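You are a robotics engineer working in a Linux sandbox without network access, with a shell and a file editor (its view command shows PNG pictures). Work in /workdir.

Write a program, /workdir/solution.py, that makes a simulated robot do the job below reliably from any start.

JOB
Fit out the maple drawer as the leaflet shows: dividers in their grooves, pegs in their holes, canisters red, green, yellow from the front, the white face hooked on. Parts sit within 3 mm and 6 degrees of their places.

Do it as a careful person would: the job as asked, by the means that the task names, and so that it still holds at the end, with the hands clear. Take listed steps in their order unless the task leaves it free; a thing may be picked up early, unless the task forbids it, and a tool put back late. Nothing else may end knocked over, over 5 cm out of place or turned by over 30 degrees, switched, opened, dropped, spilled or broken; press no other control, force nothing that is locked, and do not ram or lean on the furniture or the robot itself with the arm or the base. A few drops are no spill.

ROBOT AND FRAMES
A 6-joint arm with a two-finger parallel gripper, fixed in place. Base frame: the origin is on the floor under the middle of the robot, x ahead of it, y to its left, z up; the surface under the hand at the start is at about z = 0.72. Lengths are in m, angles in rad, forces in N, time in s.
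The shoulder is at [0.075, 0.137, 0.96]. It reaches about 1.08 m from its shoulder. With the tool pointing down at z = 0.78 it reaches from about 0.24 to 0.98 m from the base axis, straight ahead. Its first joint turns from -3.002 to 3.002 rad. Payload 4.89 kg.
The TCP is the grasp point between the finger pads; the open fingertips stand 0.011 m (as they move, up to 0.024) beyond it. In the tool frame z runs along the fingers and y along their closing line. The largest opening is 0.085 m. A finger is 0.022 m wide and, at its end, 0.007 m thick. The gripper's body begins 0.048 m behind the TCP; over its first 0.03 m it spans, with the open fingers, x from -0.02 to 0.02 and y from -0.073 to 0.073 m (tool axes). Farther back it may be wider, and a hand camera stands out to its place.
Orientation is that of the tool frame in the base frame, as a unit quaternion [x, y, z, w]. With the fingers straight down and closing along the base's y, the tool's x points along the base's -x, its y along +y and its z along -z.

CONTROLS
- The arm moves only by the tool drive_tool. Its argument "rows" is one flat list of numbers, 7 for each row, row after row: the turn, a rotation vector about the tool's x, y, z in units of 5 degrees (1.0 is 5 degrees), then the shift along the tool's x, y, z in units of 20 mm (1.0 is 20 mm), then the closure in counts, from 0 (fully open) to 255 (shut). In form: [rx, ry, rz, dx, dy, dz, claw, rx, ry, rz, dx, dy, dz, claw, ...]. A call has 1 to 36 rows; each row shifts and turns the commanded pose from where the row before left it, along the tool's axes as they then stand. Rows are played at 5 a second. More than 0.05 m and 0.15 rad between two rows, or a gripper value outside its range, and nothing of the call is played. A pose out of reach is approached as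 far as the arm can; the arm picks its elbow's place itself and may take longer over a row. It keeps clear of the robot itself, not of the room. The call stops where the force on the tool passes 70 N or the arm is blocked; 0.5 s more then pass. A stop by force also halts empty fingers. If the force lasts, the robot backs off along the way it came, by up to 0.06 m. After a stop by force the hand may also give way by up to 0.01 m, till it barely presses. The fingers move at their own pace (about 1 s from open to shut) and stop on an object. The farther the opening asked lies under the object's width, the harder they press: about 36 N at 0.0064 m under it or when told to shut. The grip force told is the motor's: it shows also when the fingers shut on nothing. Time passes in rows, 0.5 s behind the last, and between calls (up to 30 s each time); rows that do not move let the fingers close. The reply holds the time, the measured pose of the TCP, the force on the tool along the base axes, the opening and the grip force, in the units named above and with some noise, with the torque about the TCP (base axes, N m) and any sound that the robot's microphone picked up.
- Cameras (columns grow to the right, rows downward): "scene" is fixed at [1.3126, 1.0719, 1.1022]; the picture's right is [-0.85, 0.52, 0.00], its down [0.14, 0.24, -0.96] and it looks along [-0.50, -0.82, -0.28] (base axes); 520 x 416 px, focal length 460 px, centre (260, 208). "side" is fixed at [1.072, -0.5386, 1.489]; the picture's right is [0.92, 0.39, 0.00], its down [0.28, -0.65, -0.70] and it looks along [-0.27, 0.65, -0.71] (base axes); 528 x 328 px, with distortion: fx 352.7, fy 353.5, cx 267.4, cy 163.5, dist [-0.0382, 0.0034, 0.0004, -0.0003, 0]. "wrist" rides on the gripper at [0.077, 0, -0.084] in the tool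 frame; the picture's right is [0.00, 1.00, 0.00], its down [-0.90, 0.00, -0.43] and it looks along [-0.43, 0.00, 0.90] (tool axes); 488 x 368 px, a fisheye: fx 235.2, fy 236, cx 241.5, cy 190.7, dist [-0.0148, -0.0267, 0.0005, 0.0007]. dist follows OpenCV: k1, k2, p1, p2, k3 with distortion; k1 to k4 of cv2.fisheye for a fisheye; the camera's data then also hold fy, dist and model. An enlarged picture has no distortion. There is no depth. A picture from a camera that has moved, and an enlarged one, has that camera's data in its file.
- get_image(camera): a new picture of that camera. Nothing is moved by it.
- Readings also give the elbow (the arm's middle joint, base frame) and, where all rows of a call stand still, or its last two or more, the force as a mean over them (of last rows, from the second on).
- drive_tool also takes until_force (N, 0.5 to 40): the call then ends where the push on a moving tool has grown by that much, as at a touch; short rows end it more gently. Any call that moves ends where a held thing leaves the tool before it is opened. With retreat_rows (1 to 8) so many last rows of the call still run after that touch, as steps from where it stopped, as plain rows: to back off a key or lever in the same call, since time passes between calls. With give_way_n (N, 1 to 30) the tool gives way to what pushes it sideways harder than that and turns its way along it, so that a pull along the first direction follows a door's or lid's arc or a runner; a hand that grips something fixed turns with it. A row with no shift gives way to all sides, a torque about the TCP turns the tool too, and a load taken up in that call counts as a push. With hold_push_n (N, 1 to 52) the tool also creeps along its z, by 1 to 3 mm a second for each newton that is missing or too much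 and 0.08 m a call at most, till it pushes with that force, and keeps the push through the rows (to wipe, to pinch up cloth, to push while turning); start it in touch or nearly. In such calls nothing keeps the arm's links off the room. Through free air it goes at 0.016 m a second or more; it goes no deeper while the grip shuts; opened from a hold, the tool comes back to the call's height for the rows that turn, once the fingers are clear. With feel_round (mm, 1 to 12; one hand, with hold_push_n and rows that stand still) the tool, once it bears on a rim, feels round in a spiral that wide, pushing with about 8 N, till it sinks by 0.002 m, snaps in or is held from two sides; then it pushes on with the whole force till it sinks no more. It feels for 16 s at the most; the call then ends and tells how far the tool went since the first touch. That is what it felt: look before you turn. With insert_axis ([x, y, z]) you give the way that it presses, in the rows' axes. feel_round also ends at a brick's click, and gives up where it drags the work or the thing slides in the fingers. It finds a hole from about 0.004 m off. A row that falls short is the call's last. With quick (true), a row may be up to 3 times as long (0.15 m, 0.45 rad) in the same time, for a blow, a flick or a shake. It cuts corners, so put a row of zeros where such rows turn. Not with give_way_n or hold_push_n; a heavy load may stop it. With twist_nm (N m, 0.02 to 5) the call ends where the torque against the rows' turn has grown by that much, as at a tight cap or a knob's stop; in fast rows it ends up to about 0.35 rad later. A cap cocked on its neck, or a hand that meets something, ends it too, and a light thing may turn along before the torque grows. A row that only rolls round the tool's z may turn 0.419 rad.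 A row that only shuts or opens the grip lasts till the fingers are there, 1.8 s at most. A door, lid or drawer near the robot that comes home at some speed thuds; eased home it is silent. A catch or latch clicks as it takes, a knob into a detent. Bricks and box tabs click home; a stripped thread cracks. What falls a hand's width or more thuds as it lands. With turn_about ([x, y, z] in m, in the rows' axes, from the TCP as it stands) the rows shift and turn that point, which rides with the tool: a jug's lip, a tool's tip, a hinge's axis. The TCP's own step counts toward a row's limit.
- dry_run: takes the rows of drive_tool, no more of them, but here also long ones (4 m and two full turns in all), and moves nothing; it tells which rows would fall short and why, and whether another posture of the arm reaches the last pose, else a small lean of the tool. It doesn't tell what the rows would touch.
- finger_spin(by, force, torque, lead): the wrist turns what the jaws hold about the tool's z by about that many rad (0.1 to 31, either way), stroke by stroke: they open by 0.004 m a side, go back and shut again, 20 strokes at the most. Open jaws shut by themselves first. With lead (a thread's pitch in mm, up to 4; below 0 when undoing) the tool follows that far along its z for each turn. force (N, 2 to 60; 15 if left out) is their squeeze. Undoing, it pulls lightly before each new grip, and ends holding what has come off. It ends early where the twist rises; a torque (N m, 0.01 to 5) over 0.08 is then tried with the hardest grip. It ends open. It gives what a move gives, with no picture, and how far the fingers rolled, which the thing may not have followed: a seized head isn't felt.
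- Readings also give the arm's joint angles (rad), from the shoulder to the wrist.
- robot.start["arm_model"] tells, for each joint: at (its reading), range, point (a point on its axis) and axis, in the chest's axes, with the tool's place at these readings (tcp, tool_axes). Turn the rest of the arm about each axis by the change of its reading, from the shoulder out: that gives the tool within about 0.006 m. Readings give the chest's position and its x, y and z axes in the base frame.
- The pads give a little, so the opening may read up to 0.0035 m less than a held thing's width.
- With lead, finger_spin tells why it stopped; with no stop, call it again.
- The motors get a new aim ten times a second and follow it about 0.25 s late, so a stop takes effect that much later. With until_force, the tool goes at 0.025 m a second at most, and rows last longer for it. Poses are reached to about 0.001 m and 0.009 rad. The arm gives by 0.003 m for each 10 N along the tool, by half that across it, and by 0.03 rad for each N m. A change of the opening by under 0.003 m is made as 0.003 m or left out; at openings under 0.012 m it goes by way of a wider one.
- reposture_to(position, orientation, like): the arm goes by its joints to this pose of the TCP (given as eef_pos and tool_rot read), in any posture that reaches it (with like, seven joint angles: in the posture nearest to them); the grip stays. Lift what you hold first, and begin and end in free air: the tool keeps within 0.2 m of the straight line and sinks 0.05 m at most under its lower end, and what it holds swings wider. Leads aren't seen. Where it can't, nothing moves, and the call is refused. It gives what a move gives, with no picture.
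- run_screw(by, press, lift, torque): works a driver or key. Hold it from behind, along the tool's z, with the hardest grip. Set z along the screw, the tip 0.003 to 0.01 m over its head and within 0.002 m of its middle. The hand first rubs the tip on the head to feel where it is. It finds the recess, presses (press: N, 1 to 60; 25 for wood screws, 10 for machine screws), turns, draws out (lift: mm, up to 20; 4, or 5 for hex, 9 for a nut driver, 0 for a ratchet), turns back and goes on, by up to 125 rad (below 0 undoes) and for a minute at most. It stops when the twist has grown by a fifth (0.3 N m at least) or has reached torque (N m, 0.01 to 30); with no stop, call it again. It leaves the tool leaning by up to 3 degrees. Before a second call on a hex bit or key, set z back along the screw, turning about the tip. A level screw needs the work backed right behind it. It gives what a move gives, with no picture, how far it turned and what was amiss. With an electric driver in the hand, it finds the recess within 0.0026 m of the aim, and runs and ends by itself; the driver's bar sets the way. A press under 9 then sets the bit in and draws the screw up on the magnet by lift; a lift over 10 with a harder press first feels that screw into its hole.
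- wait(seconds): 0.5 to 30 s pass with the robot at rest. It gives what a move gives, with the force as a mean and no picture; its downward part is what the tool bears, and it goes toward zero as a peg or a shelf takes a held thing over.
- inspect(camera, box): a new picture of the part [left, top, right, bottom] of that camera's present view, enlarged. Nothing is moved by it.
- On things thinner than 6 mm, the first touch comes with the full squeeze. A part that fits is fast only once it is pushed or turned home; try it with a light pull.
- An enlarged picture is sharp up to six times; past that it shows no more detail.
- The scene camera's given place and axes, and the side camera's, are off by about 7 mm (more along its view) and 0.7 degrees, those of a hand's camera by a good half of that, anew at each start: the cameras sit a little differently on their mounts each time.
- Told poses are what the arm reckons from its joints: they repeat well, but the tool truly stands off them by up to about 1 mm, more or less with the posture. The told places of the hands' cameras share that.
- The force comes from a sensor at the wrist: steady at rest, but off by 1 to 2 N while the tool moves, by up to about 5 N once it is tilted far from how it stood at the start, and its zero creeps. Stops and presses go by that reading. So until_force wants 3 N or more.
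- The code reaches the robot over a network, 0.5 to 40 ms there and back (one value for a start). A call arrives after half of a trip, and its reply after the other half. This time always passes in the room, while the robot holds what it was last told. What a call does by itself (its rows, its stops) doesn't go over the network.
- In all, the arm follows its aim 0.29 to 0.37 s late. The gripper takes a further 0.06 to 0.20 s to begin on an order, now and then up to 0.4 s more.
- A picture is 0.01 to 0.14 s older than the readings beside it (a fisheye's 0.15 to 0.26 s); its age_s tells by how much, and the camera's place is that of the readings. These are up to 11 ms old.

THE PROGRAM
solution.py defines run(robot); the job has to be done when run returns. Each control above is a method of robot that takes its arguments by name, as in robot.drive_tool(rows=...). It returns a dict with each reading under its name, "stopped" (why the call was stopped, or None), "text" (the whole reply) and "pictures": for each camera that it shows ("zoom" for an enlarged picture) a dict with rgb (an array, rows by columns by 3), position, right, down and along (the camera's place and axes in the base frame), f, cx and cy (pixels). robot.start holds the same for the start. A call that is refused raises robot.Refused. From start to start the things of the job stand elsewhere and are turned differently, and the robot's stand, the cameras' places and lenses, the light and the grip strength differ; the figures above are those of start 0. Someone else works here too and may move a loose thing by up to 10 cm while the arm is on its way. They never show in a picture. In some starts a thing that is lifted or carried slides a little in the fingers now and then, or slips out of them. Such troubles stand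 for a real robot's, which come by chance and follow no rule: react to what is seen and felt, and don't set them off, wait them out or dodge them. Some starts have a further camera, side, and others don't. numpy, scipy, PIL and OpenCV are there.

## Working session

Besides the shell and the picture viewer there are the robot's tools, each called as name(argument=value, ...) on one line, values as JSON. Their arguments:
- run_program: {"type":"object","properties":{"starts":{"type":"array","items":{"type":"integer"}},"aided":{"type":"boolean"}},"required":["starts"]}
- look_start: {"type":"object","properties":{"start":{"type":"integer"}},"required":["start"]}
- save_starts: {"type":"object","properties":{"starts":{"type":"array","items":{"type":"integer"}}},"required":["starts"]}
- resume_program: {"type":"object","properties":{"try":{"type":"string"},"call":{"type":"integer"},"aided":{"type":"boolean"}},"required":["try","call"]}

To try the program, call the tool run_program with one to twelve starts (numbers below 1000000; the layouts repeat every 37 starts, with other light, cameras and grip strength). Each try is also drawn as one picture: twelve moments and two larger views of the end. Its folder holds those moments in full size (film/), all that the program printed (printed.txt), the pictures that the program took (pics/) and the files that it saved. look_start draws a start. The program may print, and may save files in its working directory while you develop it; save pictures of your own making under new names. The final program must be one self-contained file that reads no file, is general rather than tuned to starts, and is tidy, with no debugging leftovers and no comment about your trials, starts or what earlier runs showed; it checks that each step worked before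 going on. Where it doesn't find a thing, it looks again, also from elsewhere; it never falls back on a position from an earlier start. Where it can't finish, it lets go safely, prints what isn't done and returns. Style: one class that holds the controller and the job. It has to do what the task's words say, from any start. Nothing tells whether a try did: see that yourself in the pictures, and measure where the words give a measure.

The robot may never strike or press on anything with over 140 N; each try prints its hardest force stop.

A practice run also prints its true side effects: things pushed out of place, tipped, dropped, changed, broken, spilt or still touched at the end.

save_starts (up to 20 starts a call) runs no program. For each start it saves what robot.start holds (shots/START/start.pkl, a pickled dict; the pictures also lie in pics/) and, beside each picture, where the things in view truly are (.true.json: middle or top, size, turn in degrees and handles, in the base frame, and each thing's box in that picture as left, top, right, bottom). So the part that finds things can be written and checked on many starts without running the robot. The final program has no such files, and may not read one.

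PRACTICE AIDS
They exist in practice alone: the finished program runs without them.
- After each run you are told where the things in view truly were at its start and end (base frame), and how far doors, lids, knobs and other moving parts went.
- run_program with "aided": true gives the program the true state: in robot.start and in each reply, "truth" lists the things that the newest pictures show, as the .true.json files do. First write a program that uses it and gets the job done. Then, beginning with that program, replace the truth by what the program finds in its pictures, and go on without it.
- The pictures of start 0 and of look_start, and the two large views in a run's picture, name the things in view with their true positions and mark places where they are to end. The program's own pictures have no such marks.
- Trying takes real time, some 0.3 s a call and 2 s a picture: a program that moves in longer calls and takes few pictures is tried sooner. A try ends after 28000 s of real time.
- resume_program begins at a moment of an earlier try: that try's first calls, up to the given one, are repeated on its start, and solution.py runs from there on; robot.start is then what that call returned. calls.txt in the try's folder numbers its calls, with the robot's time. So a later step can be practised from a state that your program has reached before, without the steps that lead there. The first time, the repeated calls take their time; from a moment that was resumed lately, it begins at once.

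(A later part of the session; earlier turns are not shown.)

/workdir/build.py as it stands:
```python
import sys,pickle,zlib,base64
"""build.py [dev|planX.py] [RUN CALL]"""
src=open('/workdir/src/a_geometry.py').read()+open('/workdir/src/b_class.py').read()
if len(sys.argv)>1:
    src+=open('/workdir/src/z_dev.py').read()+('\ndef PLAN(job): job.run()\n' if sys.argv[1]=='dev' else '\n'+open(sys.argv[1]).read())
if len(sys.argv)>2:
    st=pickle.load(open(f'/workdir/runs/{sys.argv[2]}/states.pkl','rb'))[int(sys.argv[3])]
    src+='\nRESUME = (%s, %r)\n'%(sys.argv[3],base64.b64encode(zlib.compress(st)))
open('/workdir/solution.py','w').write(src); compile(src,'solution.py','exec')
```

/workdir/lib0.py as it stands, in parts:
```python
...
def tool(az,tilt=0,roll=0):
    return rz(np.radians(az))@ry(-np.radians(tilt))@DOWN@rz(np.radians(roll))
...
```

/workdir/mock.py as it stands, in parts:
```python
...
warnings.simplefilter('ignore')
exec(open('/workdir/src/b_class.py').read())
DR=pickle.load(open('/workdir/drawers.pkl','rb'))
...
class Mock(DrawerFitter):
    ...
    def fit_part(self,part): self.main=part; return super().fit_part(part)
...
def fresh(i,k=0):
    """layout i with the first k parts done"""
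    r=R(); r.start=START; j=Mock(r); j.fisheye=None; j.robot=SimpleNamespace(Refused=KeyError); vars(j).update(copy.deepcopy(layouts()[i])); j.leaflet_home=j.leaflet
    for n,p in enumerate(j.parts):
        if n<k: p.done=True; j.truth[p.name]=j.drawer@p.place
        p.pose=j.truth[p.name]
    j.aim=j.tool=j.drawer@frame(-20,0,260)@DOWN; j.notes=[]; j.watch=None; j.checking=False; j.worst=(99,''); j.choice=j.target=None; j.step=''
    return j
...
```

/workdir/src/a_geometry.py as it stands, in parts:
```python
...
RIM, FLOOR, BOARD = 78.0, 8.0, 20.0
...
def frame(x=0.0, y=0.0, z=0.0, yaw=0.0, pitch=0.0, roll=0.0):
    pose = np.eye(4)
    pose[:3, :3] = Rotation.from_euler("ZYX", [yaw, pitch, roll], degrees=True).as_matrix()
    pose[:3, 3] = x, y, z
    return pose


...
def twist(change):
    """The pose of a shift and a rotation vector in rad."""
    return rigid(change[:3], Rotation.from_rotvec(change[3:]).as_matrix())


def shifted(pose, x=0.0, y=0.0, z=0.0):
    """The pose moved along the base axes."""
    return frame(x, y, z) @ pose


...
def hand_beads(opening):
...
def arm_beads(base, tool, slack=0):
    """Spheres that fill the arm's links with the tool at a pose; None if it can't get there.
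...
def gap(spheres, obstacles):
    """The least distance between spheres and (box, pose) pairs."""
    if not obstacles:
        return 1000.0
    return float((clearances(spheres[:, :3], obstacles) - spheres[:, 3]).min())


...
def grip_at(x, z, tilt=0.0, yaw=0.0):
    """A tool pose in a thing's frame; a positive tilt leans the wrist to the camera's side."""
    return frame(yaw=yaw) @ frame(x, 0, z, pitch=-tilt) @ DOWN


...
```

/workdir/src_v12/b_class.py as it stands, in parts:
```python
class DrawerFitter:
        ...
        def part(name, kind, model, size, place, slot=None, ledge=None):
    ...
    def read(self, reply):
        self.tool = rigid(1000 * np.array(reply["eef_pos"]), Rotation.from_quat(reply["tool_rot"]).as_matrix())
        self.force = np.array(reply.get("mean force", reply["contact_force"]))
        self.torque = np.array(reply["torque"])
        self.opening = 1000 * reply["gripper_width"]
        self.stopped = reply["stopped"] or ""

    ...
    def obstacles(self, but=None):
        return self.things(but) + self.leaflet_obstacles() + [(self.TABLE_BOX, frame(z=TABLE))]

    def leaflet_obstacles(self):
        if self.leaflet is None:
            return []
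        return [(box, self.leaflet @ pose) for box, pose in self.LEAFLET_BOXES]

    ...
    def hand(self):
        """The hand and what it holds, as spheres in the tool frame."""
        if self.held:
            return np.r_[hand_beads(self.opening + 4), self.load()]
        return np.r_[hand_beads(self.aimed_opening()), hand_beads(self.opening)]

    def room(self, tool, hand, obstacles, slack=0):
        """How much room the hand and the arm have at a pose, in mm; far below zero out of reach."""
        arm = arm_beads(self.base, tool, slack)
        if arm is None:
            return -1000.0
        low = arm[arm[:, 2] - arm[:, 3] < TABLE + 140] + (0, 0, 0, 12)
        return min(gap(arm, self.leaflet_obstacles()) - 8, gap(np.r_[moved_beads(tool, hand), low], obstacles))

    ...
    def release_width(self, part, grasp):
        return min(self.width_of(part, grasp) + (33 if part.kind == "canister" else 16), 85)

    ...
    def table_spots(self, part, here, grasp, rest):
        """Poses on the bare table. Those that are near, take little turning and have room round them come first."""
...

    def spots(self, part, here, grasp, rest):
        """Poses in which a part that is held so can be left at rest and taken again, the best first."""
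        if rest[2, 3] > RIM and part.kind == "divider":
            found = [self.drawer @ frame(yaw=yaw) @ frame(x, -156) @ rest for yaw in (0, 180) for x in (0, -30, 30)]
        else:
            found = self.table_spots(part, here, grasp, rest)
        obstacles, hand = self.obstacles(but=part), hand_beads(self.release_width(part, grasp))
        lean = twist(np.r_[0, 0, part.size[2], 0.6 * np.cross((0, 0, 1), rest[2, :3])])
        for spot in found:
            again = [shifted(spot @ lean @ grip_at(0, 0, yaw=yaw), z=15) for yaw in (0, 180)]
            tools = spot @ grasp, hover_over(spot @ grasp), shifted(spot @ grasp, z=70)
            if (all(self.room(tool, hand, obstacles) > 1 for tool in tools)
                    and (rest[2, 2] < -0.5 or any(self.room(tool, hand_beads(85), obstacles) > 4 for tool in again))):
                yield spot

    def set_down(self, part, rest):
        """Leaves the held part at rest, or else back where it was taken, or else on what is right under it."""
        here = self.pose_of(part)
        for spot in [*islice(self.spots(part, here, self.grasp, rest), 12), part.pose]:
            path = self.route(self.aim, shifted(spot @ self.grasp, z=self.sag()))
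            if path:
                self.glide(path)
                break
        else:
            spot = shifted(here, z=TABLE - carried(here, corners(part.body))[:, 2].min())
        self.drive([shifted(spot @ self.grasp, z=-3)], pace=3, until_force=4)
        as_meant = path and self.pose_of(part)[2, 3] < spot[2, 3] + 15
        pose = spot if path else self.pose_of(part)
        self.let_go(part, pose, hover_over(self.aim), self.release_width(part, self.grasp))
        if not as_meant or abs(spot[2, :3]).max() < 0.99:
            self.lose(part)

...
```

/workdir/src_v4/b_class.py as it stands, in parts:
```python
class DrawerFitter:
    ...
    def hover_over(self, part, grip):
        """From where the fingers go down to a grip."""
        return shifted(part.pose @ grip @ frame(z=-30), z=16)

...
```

```bash
cd /workdir && export OMP_NUM_THREADS=1 OPENBLAS_NUM_THREADS=1 && tail -30 mock.py && (timeout 560 python3 mock.py > /tmp/mock_60.txt 2>&1; cat /tmp/mock_60.txt)
```

```text
    c,y,_=L['white drawer face'][0]; j.note(j.face,frame(c[0],c[1],TABLE+6,y+180))
    P=np.mean([c for c,_,_ in L.get('walnut cup peg',[])],0); j.holders['peg']=frame(P[0],P[1],TABLE,L['walnut cup peg'][0][1]-90)
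    Rk=np.mean([c for n in L if 'divider' in n and 'rack' not in n for c,_,_ in L[n]],0); j.holders['divider']=frame(Rk[0],Rk[1],TABLE,L['long plain divider'][0][1]-90)
    j.ground+= [q for k in ('peg','divider') for q in carried(j.holders[k],corners(j.HOLDER_BOXES[k][0]))]
    for p in j.dividers+j.pegs: p.pose=j.holders[p.kind]@p.slot
    j.truth={p.name:p.pose for p in j.parts}; j.aim=j.tool=j.drawer@frame(0,-200,300)@DOWN
    j.notes=[]; j.watch=None; j.checking=False; j.worst=(99,''); j.choice=j.target=None; j.step=''
    return j
def layouts():
    import os
    if not os.path.exists('/workdir/layouts.pkl'): pickle.dump([{k:v for k,v in vars(setup(i)).items() if k in ('drawer','leaflet','ground','holders','truth','base','mount')} for i in range(37)],open('/workdir/layouts.pkl','wb'))
    return pickle.load(open('/workdir/layouts.pkl','rb'))
START=pickle.load(open('/workdir/shots/0/start.pkl','rb'))
def fresh(i,k=0):
    """layout i with the first k parts done"""
    r=R(); r.start=START; j=Mock(r); j.fisheye=None; j.robot=SimpleNamespace(Refused=KeyError); vars(j).update(copy.deepcopy(layouts()[i])); j.leaflet_home=j.leaflet
    for n,p in enumerate(j.parts):
        if n<k: p.done=True; j.truth[p.name]=j.drawer@p.place
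        p.pose=j.truth[p.name]
    j.aim=j.tool=j.drawer@frame(-20,0,260)@DOWN; j.notes=[]; j.watch=None; j.checking=False; j.worst=(99,''); j.choice=j.target=None; j.step=''
    return j
def quiet(j,f,*a):
    import io,contextlib; s=io.StringIO()
    with contextlib.redirect_stdout(s): r=f(*a)
    for l in dict.fromkeys(s.getvalue().split('\n')[:-1]): j.say('!',l.split(': ')[-1])
    return r
if __name__=='__main__':
    for i in [int(a) for a in sys.argv[1:]] or range(37):
        t=time.process_time(); j=fresh(i); j.checking=True
        ok=all(quiet(j,j.fit_part,p) for p in j.parts); print(i,ok,'worst %.0f %s'%j.worst,[n for n in j.notes if not n.startswith('take')],'%.0fs'%(time.process_time()-t),flush=True)
0 True worst 0 put ['leaflet [   0. -360.]', 'hold c80 s47 o85', 'set [-145.  395.   34.] up1.0'] 10s
1 True worst 0 put ['leaflet [   0. -280.]', 'hold c45 s39 o85', 'set [-77. 393.  34.] up1.0'] 8s
2 True worst 0 put ['hold c22 s35 o85', 'set [-69. 382.  34.] up1.0'] 4s
3 True worst 0 put ['leaflet [   0. -320.]', 'hold c22 s43 o85', 'set [-52. 373.  34.] up1.0'] 8s
4 True worst 0 put ['hold c58 s39 o85', 'set [-45. 397.  34.] up1.0'] 5s
5 True worst 0 put [] 4s
6 True worst 0 put ['hold c30 s35 o85', 'set [ -9. 381.  34.] up1.0'] 5s
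7 True worst 0 put [] 4s
8 True worst 0 put ['leaflet [ -10. -240.]', 'hold c38 s39 o85', 'set [-53. 361.  34.] up1.0'] 7s
9 True worst 0 put ['hold c12 s35 o85', 'set [-209.  296.   34.] up1.0', 'leaflet [   0. -280.]', 'hold c33 s39 o85', 'set [-109.  356.   34.] up1.0'] 7s
10 True worst 0 put ['hold c48 s35 o85', 'set [-50. 378.  34.] up1.0'] 4s
11 True worst 0 put ['leaflet [   0. -280.]', 'hold c40 s43 o85', 'set [-77. 410.  34.] up1.0'] 7s
12 True worst 0 put [] 4s
13 True worst 0 put ['hold c5 s15 o85', 'set [-256.  358.   34.] up1.0', 'leaflet [   0. -320.]', 'hold c25 s39 o85', 'set [-96. 359.  34.] up1.0'] 8s
14 True worst 0 put ['hold c112 s35 o85', 'set [-42. 392.  34.] up1.0'] 5s
15 True worst 0 put ['leaflet [   0. -280.]', 'hold c28 s43 o85', 'set [-27. 388.  34.] up1.0'] 7s
16 True worst 0 put ['leaflet [ -40. -280.]', 'hold c52 s39 o85', 'set [-99. 394.  34.] up1.0'] 7s
17 True worst 0 put [] 4s
18 True worst 0 put [] 4s
19 True worst 0 put ['leaflet [   0. -200.]', 'hold c13 s39 o85', 'set [-69. 397.  34.] up1.0'] 5s
20 True worst 0 put ['hold c39 s39 o85', 'set [-54. 358.  34.] up1.0'] 4s
21 True worst 0 put [] 4s
22 True worst 0 put ['hold c36 s39 o85', 'set [-95. 387.  34.] up1.0'] 4s
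23 True worst 0 put [] 4s
24 True worst 0 put [] 4s
25 True worst 0 put ['hold c33 s35 o85', 'set [ 30. 358.  34.] up1.0'] 4s
26 True worst 0 put ['hold c5 s15 o85', 'set [ 91. 334.  34.] up1.0'] 4s
27 True worst 0 put ['hold c44 s39 o85', 'set [-115.  365.   34.] up1.0'] 4s
28 True worst 0 put ['hold c27 s35 o85', 'set [-42. 393.  34.] up1.0'] 4s
29 True worst 0 put ['hold c29 s35 o85', 'set [-50. 348.  34.] up1.0'] 4s
30 True worst 0 put ['hold c36 s25 o85', 'set [-71. 375.  34.] up1.0'] 4s
31 True worst 0 put [] 4s
32 True worst 0 put ['hold c25 s39 o85', 'set [-68. 374.  34.] up1.0'] 4s
33 True worst 0 put [] 4s
34 True worst -4 set ['leaflet [-100. -240.]', 'hold c71 s43 o85', 'set [-71. 352.  34.] up1.0'] 7s
35 True worst 0 put [] 4s
36 True worst 0 put ['leaflet [   0. -360.]', 'hold c38 s43 o85', 'set [-175.  369.   34.] up1.0'] 9s
```

```bash
cd /workdir && export OMP_NUM_THREADS=1 OPENBLAS_NUM_THREADS=1 && cat > t50.py <<'E'
from mock import *
j=fresh(34); j.checking=True
orig=Mock.play
def play(self,rows,**o):
    t0=self.tool; r=orig(self,rows,**o)
    if self.step in('set','take') and self.main.kind=='canister':
        a=arm_beads(self.base,self.tool,1)
        print(self.step,self.main.name,np.round(self.tool[:3,3]),'arm gap %.0f'%gap(a,self.leaflet_obstacles()),'room %.0f'%self.room(self.tool,self.hand(),self.obstacles(but=self.target)),self.worst)
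    return r
Mock.play=play
ok=all(j.fit_part(p) for p in j.parts)
E
python3 t50.py
```

```text
take red canister [858. 519. 836.] arm gap 39 room 31 (0.4999999999999716, 'put')
take red canister [860. 520. 821.] arm gap 31 room 23 (0.4999999999999716, 'put')
take red canister [863. 520. 790.] arm gap 10 room 2 (0.4999999999999716, 'put')
take red canister [863. 520. 810.] arm gap 17 room 9 (0.4999999999999716, 'put')
take green canister [777. 454. 834.] arm gap 123 room 79 (0.4999999999999716, 'put')
take green canister [777. 454. 819.] arm gap 114 room 77 (0.4999999999999716, 'put')
take green canister [777. 454. 788.] arm gap 98 room 54 (0.4999999999999716, 'put')
take green canister [777. 454. 808.] arm gap 109 room 20 (0.4999999999999716, 'put')
take yellow canister [978. 472. 823.] arm gap 44 room 11 (0.4999999999999716, 'put')
take yellow canister [982. 477. 810.] arm gap 36 room 6 (0.4999999999999716, 'put')
take yellow canister [991. 488. 785.] arm gap 10 room 2 (0.4999999999999716, 'put')
take yellow canister [991. 488. 805.] arm gap 18 room 10 (0.4999999999999716, 'put')
set yellow canister [790. 475. 807.] arm gap 121 room 5 (0.4999999999999716, 'put')
set yellow canister [790. 475. 782.] arm gap 113 room -3 (0.4999999999999716, 'put')
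set yellow canister [777. 459. 820.] arm gap 122 room 4 (-3.965165534596263, 'set')
take yellow canister [795. 481. 834.] arm gap 110 room 86 (-3.965165534596263, 'set')
take yellow canister [795. 481. 819.] arm gap 106 room 79 (-3.965165534596263, 'set')
take yellow canister [795. 481. 788.] arm gap 98 room 54 (-3.965165534596263, 'set')
take yellow canister [795. 481. 808.] arm gap 104 room 20 (-3.965165534596263, 'set')
```

```bash
cd /workdir && export OMP_NUM_THREADS=1 OPENBLAS_NUM_THREADS=1 && (timeout 560 python3 drops.py peg > /tmp/drops_peg.txt 2>&1; tail -15 /tmp/drops_peg.txt); cat planR.py; python3 build.py planR.py 034_start60 283
```

```text
288 ok peg 5 (-136 -109 8) ax(-0.58 -0.82 0.00) row 7/20 worst 6 take drag [-14.  -4.]|hold c35 s0 o80|set [-291. -400.    8.] up0.0|hold c53 s45 o30|set [-311. -420.   33.] up1.0|take c0 s0 o32 15s
284 ok peg 4 (-150 -28 8) ax(1.00 0.05 0.00) row 8/21 worst 0 put drag [ -8. -13.]|hold c29 s0 o80|set [-149. -204.    8.] up0.0|hold c34 s30 o30|set [-169. -204.   33.] up1.0|take c0 s0 o32 18s
319 ok peg 2 (49 94 28) ax(-0.36 0.93 0.00) row 16/21 worst 0 put drag [ -7. -13.]|hold c30 s15 o23|set [ -74. -277.    8.] up0.0|hold c34 s30 o30|set [ -74. -397.   33.] up1.0|take c0 s0 o32 14s
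351 ok peg 4 (-130 -138 8) ax(0.06 -1.00 -0.00) row 3/18 worst -0 set drag [ -0. -15.]|hold c37 s15 o30|set [-334. -353.    8.] up0.0|hold c34 s30 o30|set [-334. -373.   33.] up1.0|take c0 s0 o32 10s
344 FAIL peg 5 (-132 -180 8) ax(-0.25 0.97 0.00) row 3/19 worst 4 set drag [-7. 13.]|drag [-4. 15.]|drag [-15.  -4.]|hold c52 s15 o80|set [-267. -339.    8.] up0.0|hold c34 s30 o30|set [-287. -319.   33.] up1.0|hold c8 s15 o30|set [-287. -319.   33.] up1.0|hold c8 s15 o30|set [-287. -319.   33.] up1 39s
389 FAIL peg 1 (-37 58 28) ax(-0.92 0.40 0.00) row 11/18 worst 9 set drag [11. 11.]|hold c94 s31 o30|set [-269.  261.   33.] up1.0|hold c8 s15 o30|set [-269.  261.   33.] up1.0|hold c8 s15 o30|set [-269.  261.   33.] up1.0|hold c8 s15 o30|set [-269.  261.   33.] up1.0|hold c8 s15 o30|set [-269.  26 40s
435 ok peg 5 (-120 38 8) ax(0.06 1.00 -0.00) row 13/18 worst 6 put leaflet [   0. -400.]|hold c53 s15 o80|set [-233.   96.    8.] up0.0|hold c43 s30 o30|set [-253.  135.   33.] up1.0|take c0 s0 o32 29s
445 ok peg 4 (-129 163 8) ax(-0.75 -0.66 0.00) row 10/18 worst -2 look drag [ -8. -13.]|hold c49 s0 o73|set [-186.  289.    8.] up0.0|hold c34 s30 o30|set [-286.  229.   33.] up1.0|take c38 s0 o32 15s
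456 ok peg 3 (-143 -126 8) ax(-0.41 0.91 0.00) row 9/21 worst 2 set drag [  4. -14.]|hold c37 s0 o80|set [-316. -322.    8.] up0.0|hold c34 s30 o30|set [-316. -322.   33.] up1.0|take c5 s0 o32 10s
466 ok peg 2 (-178 37 8) ax(0.20 0.98 -0.00) row 12/22 worst -1000 take hold c3 s0 o30|set [-177.   98.    8.] up0.0|hold c54 s45 o30|set [-177.   58.   33.] up1.0|take c0 s0 o32 4s
533 ok peg 4 (19 99 28) ax(0.48 0.88 0.00) row 14/18 worst 4 set drag [ -8. -13.]|hold c23 s10 o23|set [-314. -353.    8.] up0.0|hold c34 s30 o30|set [-334. -313.   33.] up1.0|take c37 s0 o32 14s
522 ok peg 1 (-135 -6 8) ax(0.86 -0.51 -0.00) row 7/21 worst 4 take drag [-13.   7.]|hold c40 s0 o23|set [-347. -432.    8.] up0.0|hold c40 s30 o30|set [-327. -472.   33.] up1.0|take c0 s0 o32 26s
547 ok peg 1 (67 60 28) ax(-1.00 -0.09 -0.00) row 15/19 worst 6 put drag [-7. 13.]|hold c4 s0 o30|set [-336. -330.    8.] up0.0|hold c34 s30 o30|set [-356. -310.   33.] up1.0|take c2 s0 o32 8s
536 FAIL peg 2 (-155 60 8) ax(0.38 -0.93 0.00) row 11/23 worst 3 set hold c38 s0 o80|set [-288.  335.    8.] up0.0|hold c37 s30 o30|set [-268.  275.   33.] up1.0|hold c8 s15 o30|set [-268.  275.   33.] up1.0|hold c8 s15 o30|set [-268.  275.   33.] up1.0|hold c8 s15 o30|set [-268.  275.   33.] up1.0 40s
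ok 147 of 160 mean 6s FAILED: 1 4 32 64 71 165 204 218 197 221 344 389 536
def PLAN(job):
    todo = [p for p in job.parts if not p.done]
    for p in todo[:2 if todo[0] is job.dividers[0] else 1]:
        if not p.done and not job.complete(p): break
```

```bash
cd /workdir && grep FAIL /tmp/drops_peg.txt | cut -c1-330; cat drops.py
```

```text
1 FAIL peg 4 (-54 122 28) ax(-0.64 0.77 0.00) row 15/20 worst 6 set hold c34 s20 o30|set [-333.  330.    8.] up0.0|hold c55 s60 o30|set [-273.  290.   33.] up1.0|hold c8 s15 o30|set [-273.  290.   33.] up1.0|hold c8 s15 o30|set [-273.  290.   33.] up1.0|hold c8 s15 o30|set [-273.  290.   33.] up1. 40s
4 FAIL peg 6 (-15 138 28) ax(-0.73 -0.69 -0.00) row 18/21 worst 2 drag drag [-15.  -4.]|TIMEOUT ['fit_part', 'work_on', 'make_room', 'make_room', 'leaflet_aside', 'helps'] 40s
32 FAIL peg 1 (59 124 28) ax(0.36 -0.93 0.00) row 17/20 worst -1 set hold c21 s10 o23|set [-268.  315.    8.] up0.0|hold c35 s30 o30|set [-268.  275.   33.] up1.0|hold c8 s15 o30|set [-268.  275.   33.] up1.0|hold c8 s15 o30|set [-268.  275.   33.] up1.0|hold c8 s15 o30|set [-268.  275.   33.] up1. 39s
64 FAIL peg 6 (-41 141 28) ax(0.51 -0.86 -0.00) row 17/20 worst 47 look ! there is no way to grip the peg 6 8s
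71 FAIL peg 2 (-133 88 8) ax(-0.47 -0.88 -0.00) row 10/22 worst 33 look ! there is no way to grip the peg 2 6s
165 FAIL peg 3 (43 49 28) ax(0.40 -0.92 -0.00) row 18/21 worst 42 look ! there is no way to grip the peg 3 7s
204 FAIL peg 4 (46 141 28) ax(0.95 0.30 -0.00) row 17/20 worst 45 look ! there is no way to grip the peg 4 7s
218 FAIL peg 6 (-23 142 28) ax(0.27 0.96 -0.00) row 19/22 worst 47 look ! there is no way to grip the peg 6 7s
197 FAIL peg 6 (-86 133 52) ax(-0.07 -0.30 0.95) row 16/20 worst 14 drag drag [13. -8.]|drag [14. -4.]|drag [  7. -13.]|TIMEOUT ['fit_part', 'work_on', 'way_to_take', '<genexpr>', 'choose', 'holds'] 39s
221 FAIL peg 3 (-158 17 8) ax(0.22 -0.98 0.00) row 10/21 worst 2 set hold c31 s0 o80|set [-276.  358.    8.] up0.0|hold c37 s30 o30|set [-356.  338.   33.] up1.0|hold c8 s15 o30|set [-356.  338.   33.] up1.0|hold c8 s15 o30|set [-356.  338.   33.] up1.0|hold c8 s15 o30|set [-356.  338.   33.] up1.0 34s
344 FAIL peg 5 (-132 -180 8) ax(-0.25 0.97 0.00) row 3/19 worst 4 set drag [-7. 13.]|drag [-4. 15.]|drag [-15.  -4.]|hold c52 s15 o80|set [-267. -339.    8.] up0.0|hold c34 s30 o30|set [-287. -319.   33.] up1.0|hold c8 s15 o30|set [-287. -319.   33.] up1.0|hold c8 s15 o30|set [-287. -319.   33.] up1 39s
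389 FAIL peg 1 (-37 58 28) ax(-0.92 0.40 0.00) row 11/18 worst 9 set drag [11. 11.]|hold c94 s31 o30|set [-269.  261.   33.] up1.0|hold c8 s15 o30|set [-269.  261.   33.] up1.0|hold c8 s15 o30|set [-269.  261.   33.] up1.0|hold c8 s15 o30|set [-269.  261.   33.] up1.0|hold c8 s15 o30|set [-269.  26 40s
536 FAIL peg 2 (-155 60 8) ax(0.38 -0.93 0.00) row 11/23 worst 3 set hold c38 s0 o80|set [-288.  335.    8.] up0.0|hold c37 s30 o30|set [-268.  275.   33.] up1.0|hold c8 s15 o30|set [-268.  275.   33.] up1.0|hold c8 s15 o30|set [-268.  275.   33.] up1.0|hold c8 s15 o30|set [-268.  275.   33.] up1.0 40s
ok 147 of 160 mean 6s FAILED: 1 4 32 64 71 165 204 218 197 221 344 389 536
"""drops.py gen N | run KIND [ids]"""
from mock import *
from multiprocessing import Pool
def one(seed):
    rnd=np.random.default_rng(seed); i=int(rnd.integers(37)); kind=('divider','peg','canister','divider','peg','canister','face')[seed%7]
    k=int(rnd.choice([n for n,p in enumerate(fresh(0).parts) if p.kind==kind])); j=fresh(i,k); p=j.parts[k]; j.watch=W=[]
    quiet(j,j.fit_part,p)
    if not W: return None
    n=int(rnd.integers(len(W))); a,b,g=W[n]; s=rnd.random(); tool=between(a,b,10)[int(s*10)]; pose=tool@inv(g); leaflet=j.leaflet
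    j=fresh(i,k); j.leaflet=leaflet; p=j.parts[k]; v=(b-a)[:3,3]*5*.8
    P=phys.settle(p,pose@twist(np.r_[0,0,0,rnd.normal(0,.03,3)]),j.true_obstacles(p),v+rnd.normal(0,15,3),rnd.normal(0,.8,3))
    return dict(id=seed,i=i,k=k,kind=kind,row=n,rows=len(W),tool=b,pose=P,leaflet=leaflet,start=p.pose,fell=pose)
def prepare(c):
    j=fresh(c['i'],c['k']); p=j.parts[c['k']]; j.leaflet=c['leaflet']; j.truth[p.name]=c['pose']; p.trail=[p.pose,c['fell']]; p.pose=p.slot=None; j.aim=j.tool=shifted(c['tool'],z=0); j.opening=0; j.claw=255
    if j.room(j.aim,j.hand(),j.true_obstacles(None))<0: j.aim=j.tool=j.drawer@frame(-20,0,260)@DOWN
    return j,p
def where(j,p,P):
    L=inv(j.drawer)@P; c=carried(L,(0,0,p.size[2]/2)); return '%s (%.0f %.0f %.0f) ax(%.2f %.2f %.2f)'%(p.name,*c,*L[2,:3])
import os; LIMIT=int(os.environ.get('LIMIT',40))
def trial(c):
    j,p=prepare(c); j.checking=True; t=time.process_time()
    import signal
    def late(*a): raise TimeoutError
    signal.signal(signal.SIGALRM,late); signal.alarm(LIMIT)
    try: ok=quiet(j,j.fit_part,p)
    except TimeoutError: ok=False; j.say('TIMEOUT',[f.name for f in traceback.extract_tb(sys.exc_info()[2])][3:9])
    except Exception: ok=False; j.say(traceback.format_exc()[-400:])
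    signal.alarm(0)
    return c['id'],ok,j.worst,j.notes,time.process_time()-t,where(j,p,c['pose']),c['row'],c['rows']
CASES=lambda:{c['id']:c for c in pickle.load(open('/workdir/cases.pkl','rb'))}
if __name__=='__main__':
    if sys.argv[1]=='gen':
        with Pool(2) as P: pickle.dump([c for c in P.map(one,range(int(sys.argv[2])),1) if c],open('cases.pkl','wb'))
    else:
        C=[c for c in CASES().values() if (c['id'] in map(int,sys.argv[2:]) if sys.argv[1]=='ids' else c['kind'] in sys.argv[1])]; res=[]
        if sys.argv[1]!='ids' and len(sys.argv)>2: C=C[:int(sys.argv[2])]
        with Pool(2) as P:
            for r in P.imap_unordered(trial,C):
                res.append(r)
                if not r[1] or r[2][0]<-3 or len(r[3])>5 or r[4]>90 or sys.argv[1]=='ids': print(r[0],'ok' if r[1] else 'FAIL',r[5],'row %d/%d'%r[6:],'worst %.0f %s'%r[2],'|'.join(r[3])[:230],'%.0fs'%r[4],flush=True)
        print('ok %d of %d'%(sum(r[1] for r in res),len(res)),'mean %.0fs'%np.mean([r[4] for r in res]),'FAILED:',*[r[0] for r in res if not r[1]])
```

```bash
cd /workdir && export OMP_NUM_THREADS=1 OPENBLAS_NUM_THREADS=1 && python3 - <<'E'
p='src/b_class.py'
s=open(p).read()
old=s[s.index("    def spots(self"):s.index("    def set_down(self")]
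new='''    def spots(self, part, here, grasp, rest):
        """Poses in which a part that is held so can be left at rest and taken again, the best first."""
        def can_return(tool):
            return (self.room(shifted(tool, z=15), hand_beads(85), obstacles) > 4
                    and self.room(tool, hand_beads(85), self.leaflet_obstacles()) > 12)

        if rest[2, 3] > RIM and part.kind == "divider":
            found = [self.drawer @ frame(yaw=yaw) @ frame(x, -156) @ rest for yaw in (0, 180) for x in (0, -30, 30)]
        else:
            found = self.table_spots(part, here, grasp, rest)
        obstacles, hand = self.obstacles(but=part), hand_beads(self.release_width(part, grasp))
        lean = twist(np.r_[0, 0, part.size[2], 0.6 * np.cross((0, 0, 1), rest[2, :3])])
        for spot in found:
            tools = spot @ grasp, hover_over(spot @ grasp), shifted(spot @ grasp, z=70)
            if (all(self.room(tool, hand, obstacles) > 1 for tool in tools)
                    and (rest[2, 2] < -0.5 or any(can_return(spot @ lean @ grip_at(0, 0, yaw=yaw)) for yaw in (0, 180)))):
                yield spot

'''
new=new.replace('''            if (all(self.room(tool, hand, obstacles) > 1 for tool in tools)
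                    and (rest[2, 2] < -0.5 or any(can_return(spot @ lean @ grip_at(0, 0, yaw=yaw)) for yaw in (0, 180)))):
''','''            again = (spot @ lean @ grip_at(0, 0, yaw=yaw) for yaw in (0, 180))
            if (all(self.room(tool, hand, obstacles) > 1 for tool in tools)
                    and (rest[2, 2] < -0.5 or any(map(can_return, again)))):
''')
open(p,'w').write(s.replace(old,new))
E
timeout 500 python3 drops.py ids 1 32 221 344 389 536 4 197 | cut -c1-300
```

```text
1 ok peg 4 (-54 122 28) ax(-0.64 0.77 0.00) row 15/20 worst 0 put hold c34 s20 o30|set [-333.  330.    8.] up0.0|hold c55 s60 o30|set [-233.  290.   33.] up1.0|take c4 s0 o32 6s
32 ok peg 1 (59 124 28) ax(0.36 -0.93 0.00) row 17/20 worst -1 set hold c21 s10 o23|set [-268.  315.    8.] up0.0|hold c35 s30 o30|set [-268.  335.   33.] up1.0|take c1 s0 o32 4s
4 FAIL peg 6 (-15 138 28) ax(-0.73 -0.69 -0.00) row 18/21 worst 2 drag drag [-15.  -4.]|TIMEOUT ['fit_part', 'work_on', 'make_room', 'make_room', 'would_help', 'way_to_take'] 39s
221 ok peg 3 (-158 17 8) ax(0.22 -0.98 0.00) row 10/21 worst 6 put hold c31 s0 o80|set [-276.  358.    8.] up0.0|hold c37 s30 o30|set [-296.  318.   33.] up1.0|take c8 s0 o32 6s
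197 FAIL peg 6 (-86 133 52) ax(-0.07 -0.30 0.95) row 16/20 worst 25 drag drag [13. -8.]|drag [14. -4.]|TIMEOUT ['fit_part', 'work_on', 'make_room', 'make_room', 'would_help', 'way_to_take'] 39s
389 ok peg 1 (-37 58 28) ax(-0.92 0.40 0.00) row 11/18 worst 6 put drag [11. 11.]|hold c94 s31 o30|set [-269.  321.   33.] up1.0|take c6 s0 o32 10s
536 ok peg 2 (-155 60 8) ax(0.38 -0.93 0.00) row 11/23 worst 0 put hold c38 s0 o80|set [-288.  335.    8.] up0.0|hold c37 s30 o30|set [-348.  395.   33.] up1.0|take c0 s0 o32 4s
344 ok peg 5 (-132 -180 8) ax(-0.25 0.97 0.00) row 3/19 worst 4 set drag [-7. 13.]|drag [-4. 15.]|drag [-15.  -4.]|hold c52 s15 o80|set [-267. -339.    8.] up0.0|hold c34 s30 o30|set [-267. -359.   33.] up1.0|take c6 s0 o32 29s
ok 6 of 8 mean 17s FAILED: 4 197
```

```bash
cd /workdir && export OMP_NUM_THREADS=1 OPENBLAS_NUM_THREADS=1 && python3 build.py planR.py 034_start60 283 && (nohup sh -c 'python3 mock.py > /tmp/mock_61.txt 2>&1' >/dev/null 2>&1 &)
```

```text
(no output)
```

resume_program(try="034_start60", call=283, aided=true)

```text
start 60: the program ran to its end; ended at 741 s after 114 calls; force stops 0; side effects: none; picture: runs/045_start60/film.png
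truly, at the start (base frame, m): long notched divider middle [0.881, -0.199, 0.748], turned 91.0 degrees; long plain divider middle [0.88, -0.159, 0.748], turned 91.0 degrees; long plain divider middle [0.882, -0.239, 0.748], turned 91.0 degrees; short notched divider middle [0.884, -0.319, 0.748], turned 91.0 degrees; short notched divider middle [0.883, -0.279, 0.748], turned 91.0 degrees; walnut cup peg middle [0.734, -0.28, 0.759], turned 94.0 degrees; walnut cup peg middle [0.686, -0.283, 0.759], turned 94.0 degrees; walnut cup peg middle [0.73, -0.226, 0.759], turned 94.0 degrees; walnut cup peg middle [0.683, -0.229, 0.759], turned 94.0 degrees; walnut cup peg middle [0.727, -0.171, 0.759], turned 94.0 degrees; walnut cup peg middle [0.679, -0.174, 0.759], turned 94.0 degrees; red canister middle [0.804, 0.486, 0.754], turned 130.0 degrees; green canister middle [0.704, 0.492, 0.754], turned 98.0 degrees; yellow canister middle [0.911, 0.473, 0.754], turned 69.0 degrees; white drawer face middle [0.776, 0.343, 0.771], turned -168.0 degrees; leaflet middle [0.502, 0.018, 0.853], turned 97.0 degrees
truly, at the end (base frame, m): long notched divider middle [0.816, -0.012, 0.75], turned 90.0 degrees; long plain divider middle [0.815, 0.054, 0.75], turned 90.0 degrees; long plain divider middle [0.816, 0.117, 0.75], turned 90.0 degrees; short notched divider middle [0.85, -0.012, 0.75], turned 180.0 degrees; short notched divider middle [0.782, -0.013, 0.75], turned 180.0 degrees; walnut cup peg middle [0.734, -0.28, 0.759], turned 94.0 degrees; walnut cup peg middle [0.815, 0.149, 0.763], turned 123.0 degrees; walnut cup peg middle [0.73, -0.226, 0.759], turned 94.0 degrees; walnut cup peg middle [0.877, 0.203, 0.763], turned 120.0 degrees; walnut cup peg middle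 [0.815, 0.203, 0.763], turned -73.0 degrees; walnut cup peg middle [0.878, 0.149, 0.763], turned 121.0 degrees; red canister middle [0.804, 0.486, 0.754], turned 130.0 degrees; green canister middle [0.704, 0.492, 0.754], turned 98.0 degrees; yellow canister middle [0.911, 0.473, 0.754], turned 69.0 degrees; white drawer face middle [0.776, 0.343, 0.771], turned -168.0 degrees; maple drawer box middle [0.815, 0.08, 0.759], turned 90.0 degrees

END t741 real 295 done xxxxxxxxx------
```

```bash
cd /workdir && export OMP_NUM_THREADS=1 OPENBLAS_NUM_THREADS=1 && ./dl.sh 045_start60 . 60 | cut -c1-170; cat /tmp/mock_61.txt | awk '{print $1,$2,$4}' | tr '\n' ';'; awk 'length>120' src/a_geometry.py src/b_class.py; python3 build.py dev
```

```text
== 045_start60
> fit_part peg 4 t480
 dragged (687.7 -83.6 754.8|-163.7 13.2 141.8) [ -4. -14.]
 hunt 292:0.96 300:0.97
 True rel [-125. -157. 8.] tilt 91 | err [ 1. -0.3 -0.5] tilt 90
 dragged (688 -88.1 754.6|-164 12.9 141.8) [-11. -11.]
 hunt 315:0.93 323:0.82
 True rel [-129. -163. 8.] tilt 92 | err [ 1.1 -0.7 -0.3] tilt 90
 dragged (684.1 -83.9 759.8|33.9 -8.5 -167.6) [ 7. -13.]
 hunt 338:0.91 346:0.86
 True rel [-124. -169. 8.] tilt 91 | err [ 1. -0.1 -0.4] tilt 90
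 took cost 39 open 30 slant 14 grip (-20.7 0 12.3|180 -75 180) rest (-33 0 8|0 90 0)
 left (585.3 -271.1 728|170.6 90 0)
 None rel [-262. -346. 8.] tilt 90 | err [1.7 1.3 0. ] tilt 90
 took cost 39 open 30 slant 30 grip (20.5 0 56.8|0 60 0) rest (0 0 0|0 0 0)
 left (592.7 -325.7 720|-9.7 0 0)
 None rel [-222. -406. 33.] tilt 0 | err [ 0.7 -0.7 0. ] tilt 0
 took cost 7 open 32 slant 0 grip (0 0 63|0 0 0) rest False ...
0 True 0;1 True 0;2 True 0;3 True 0;4 True 0;5 True 0;6 True 0;7 True 0;8 True 0;9 True 0;10 True 0;11 True 0;12 True 0;13 True 0;14 True 0;15 True 0;16 True 0;17 True 0;18 True 0;19 True 0;20 True 0;21 True 0;22 True 0;23 True 0;24 True 0;25 True 0;26 True 0;27 True 0;28 True 0;29 True 0;30 True 0;31 True 0;32 True 0;33 True 0;34 True -4;35 True 0;36 True 0;
```

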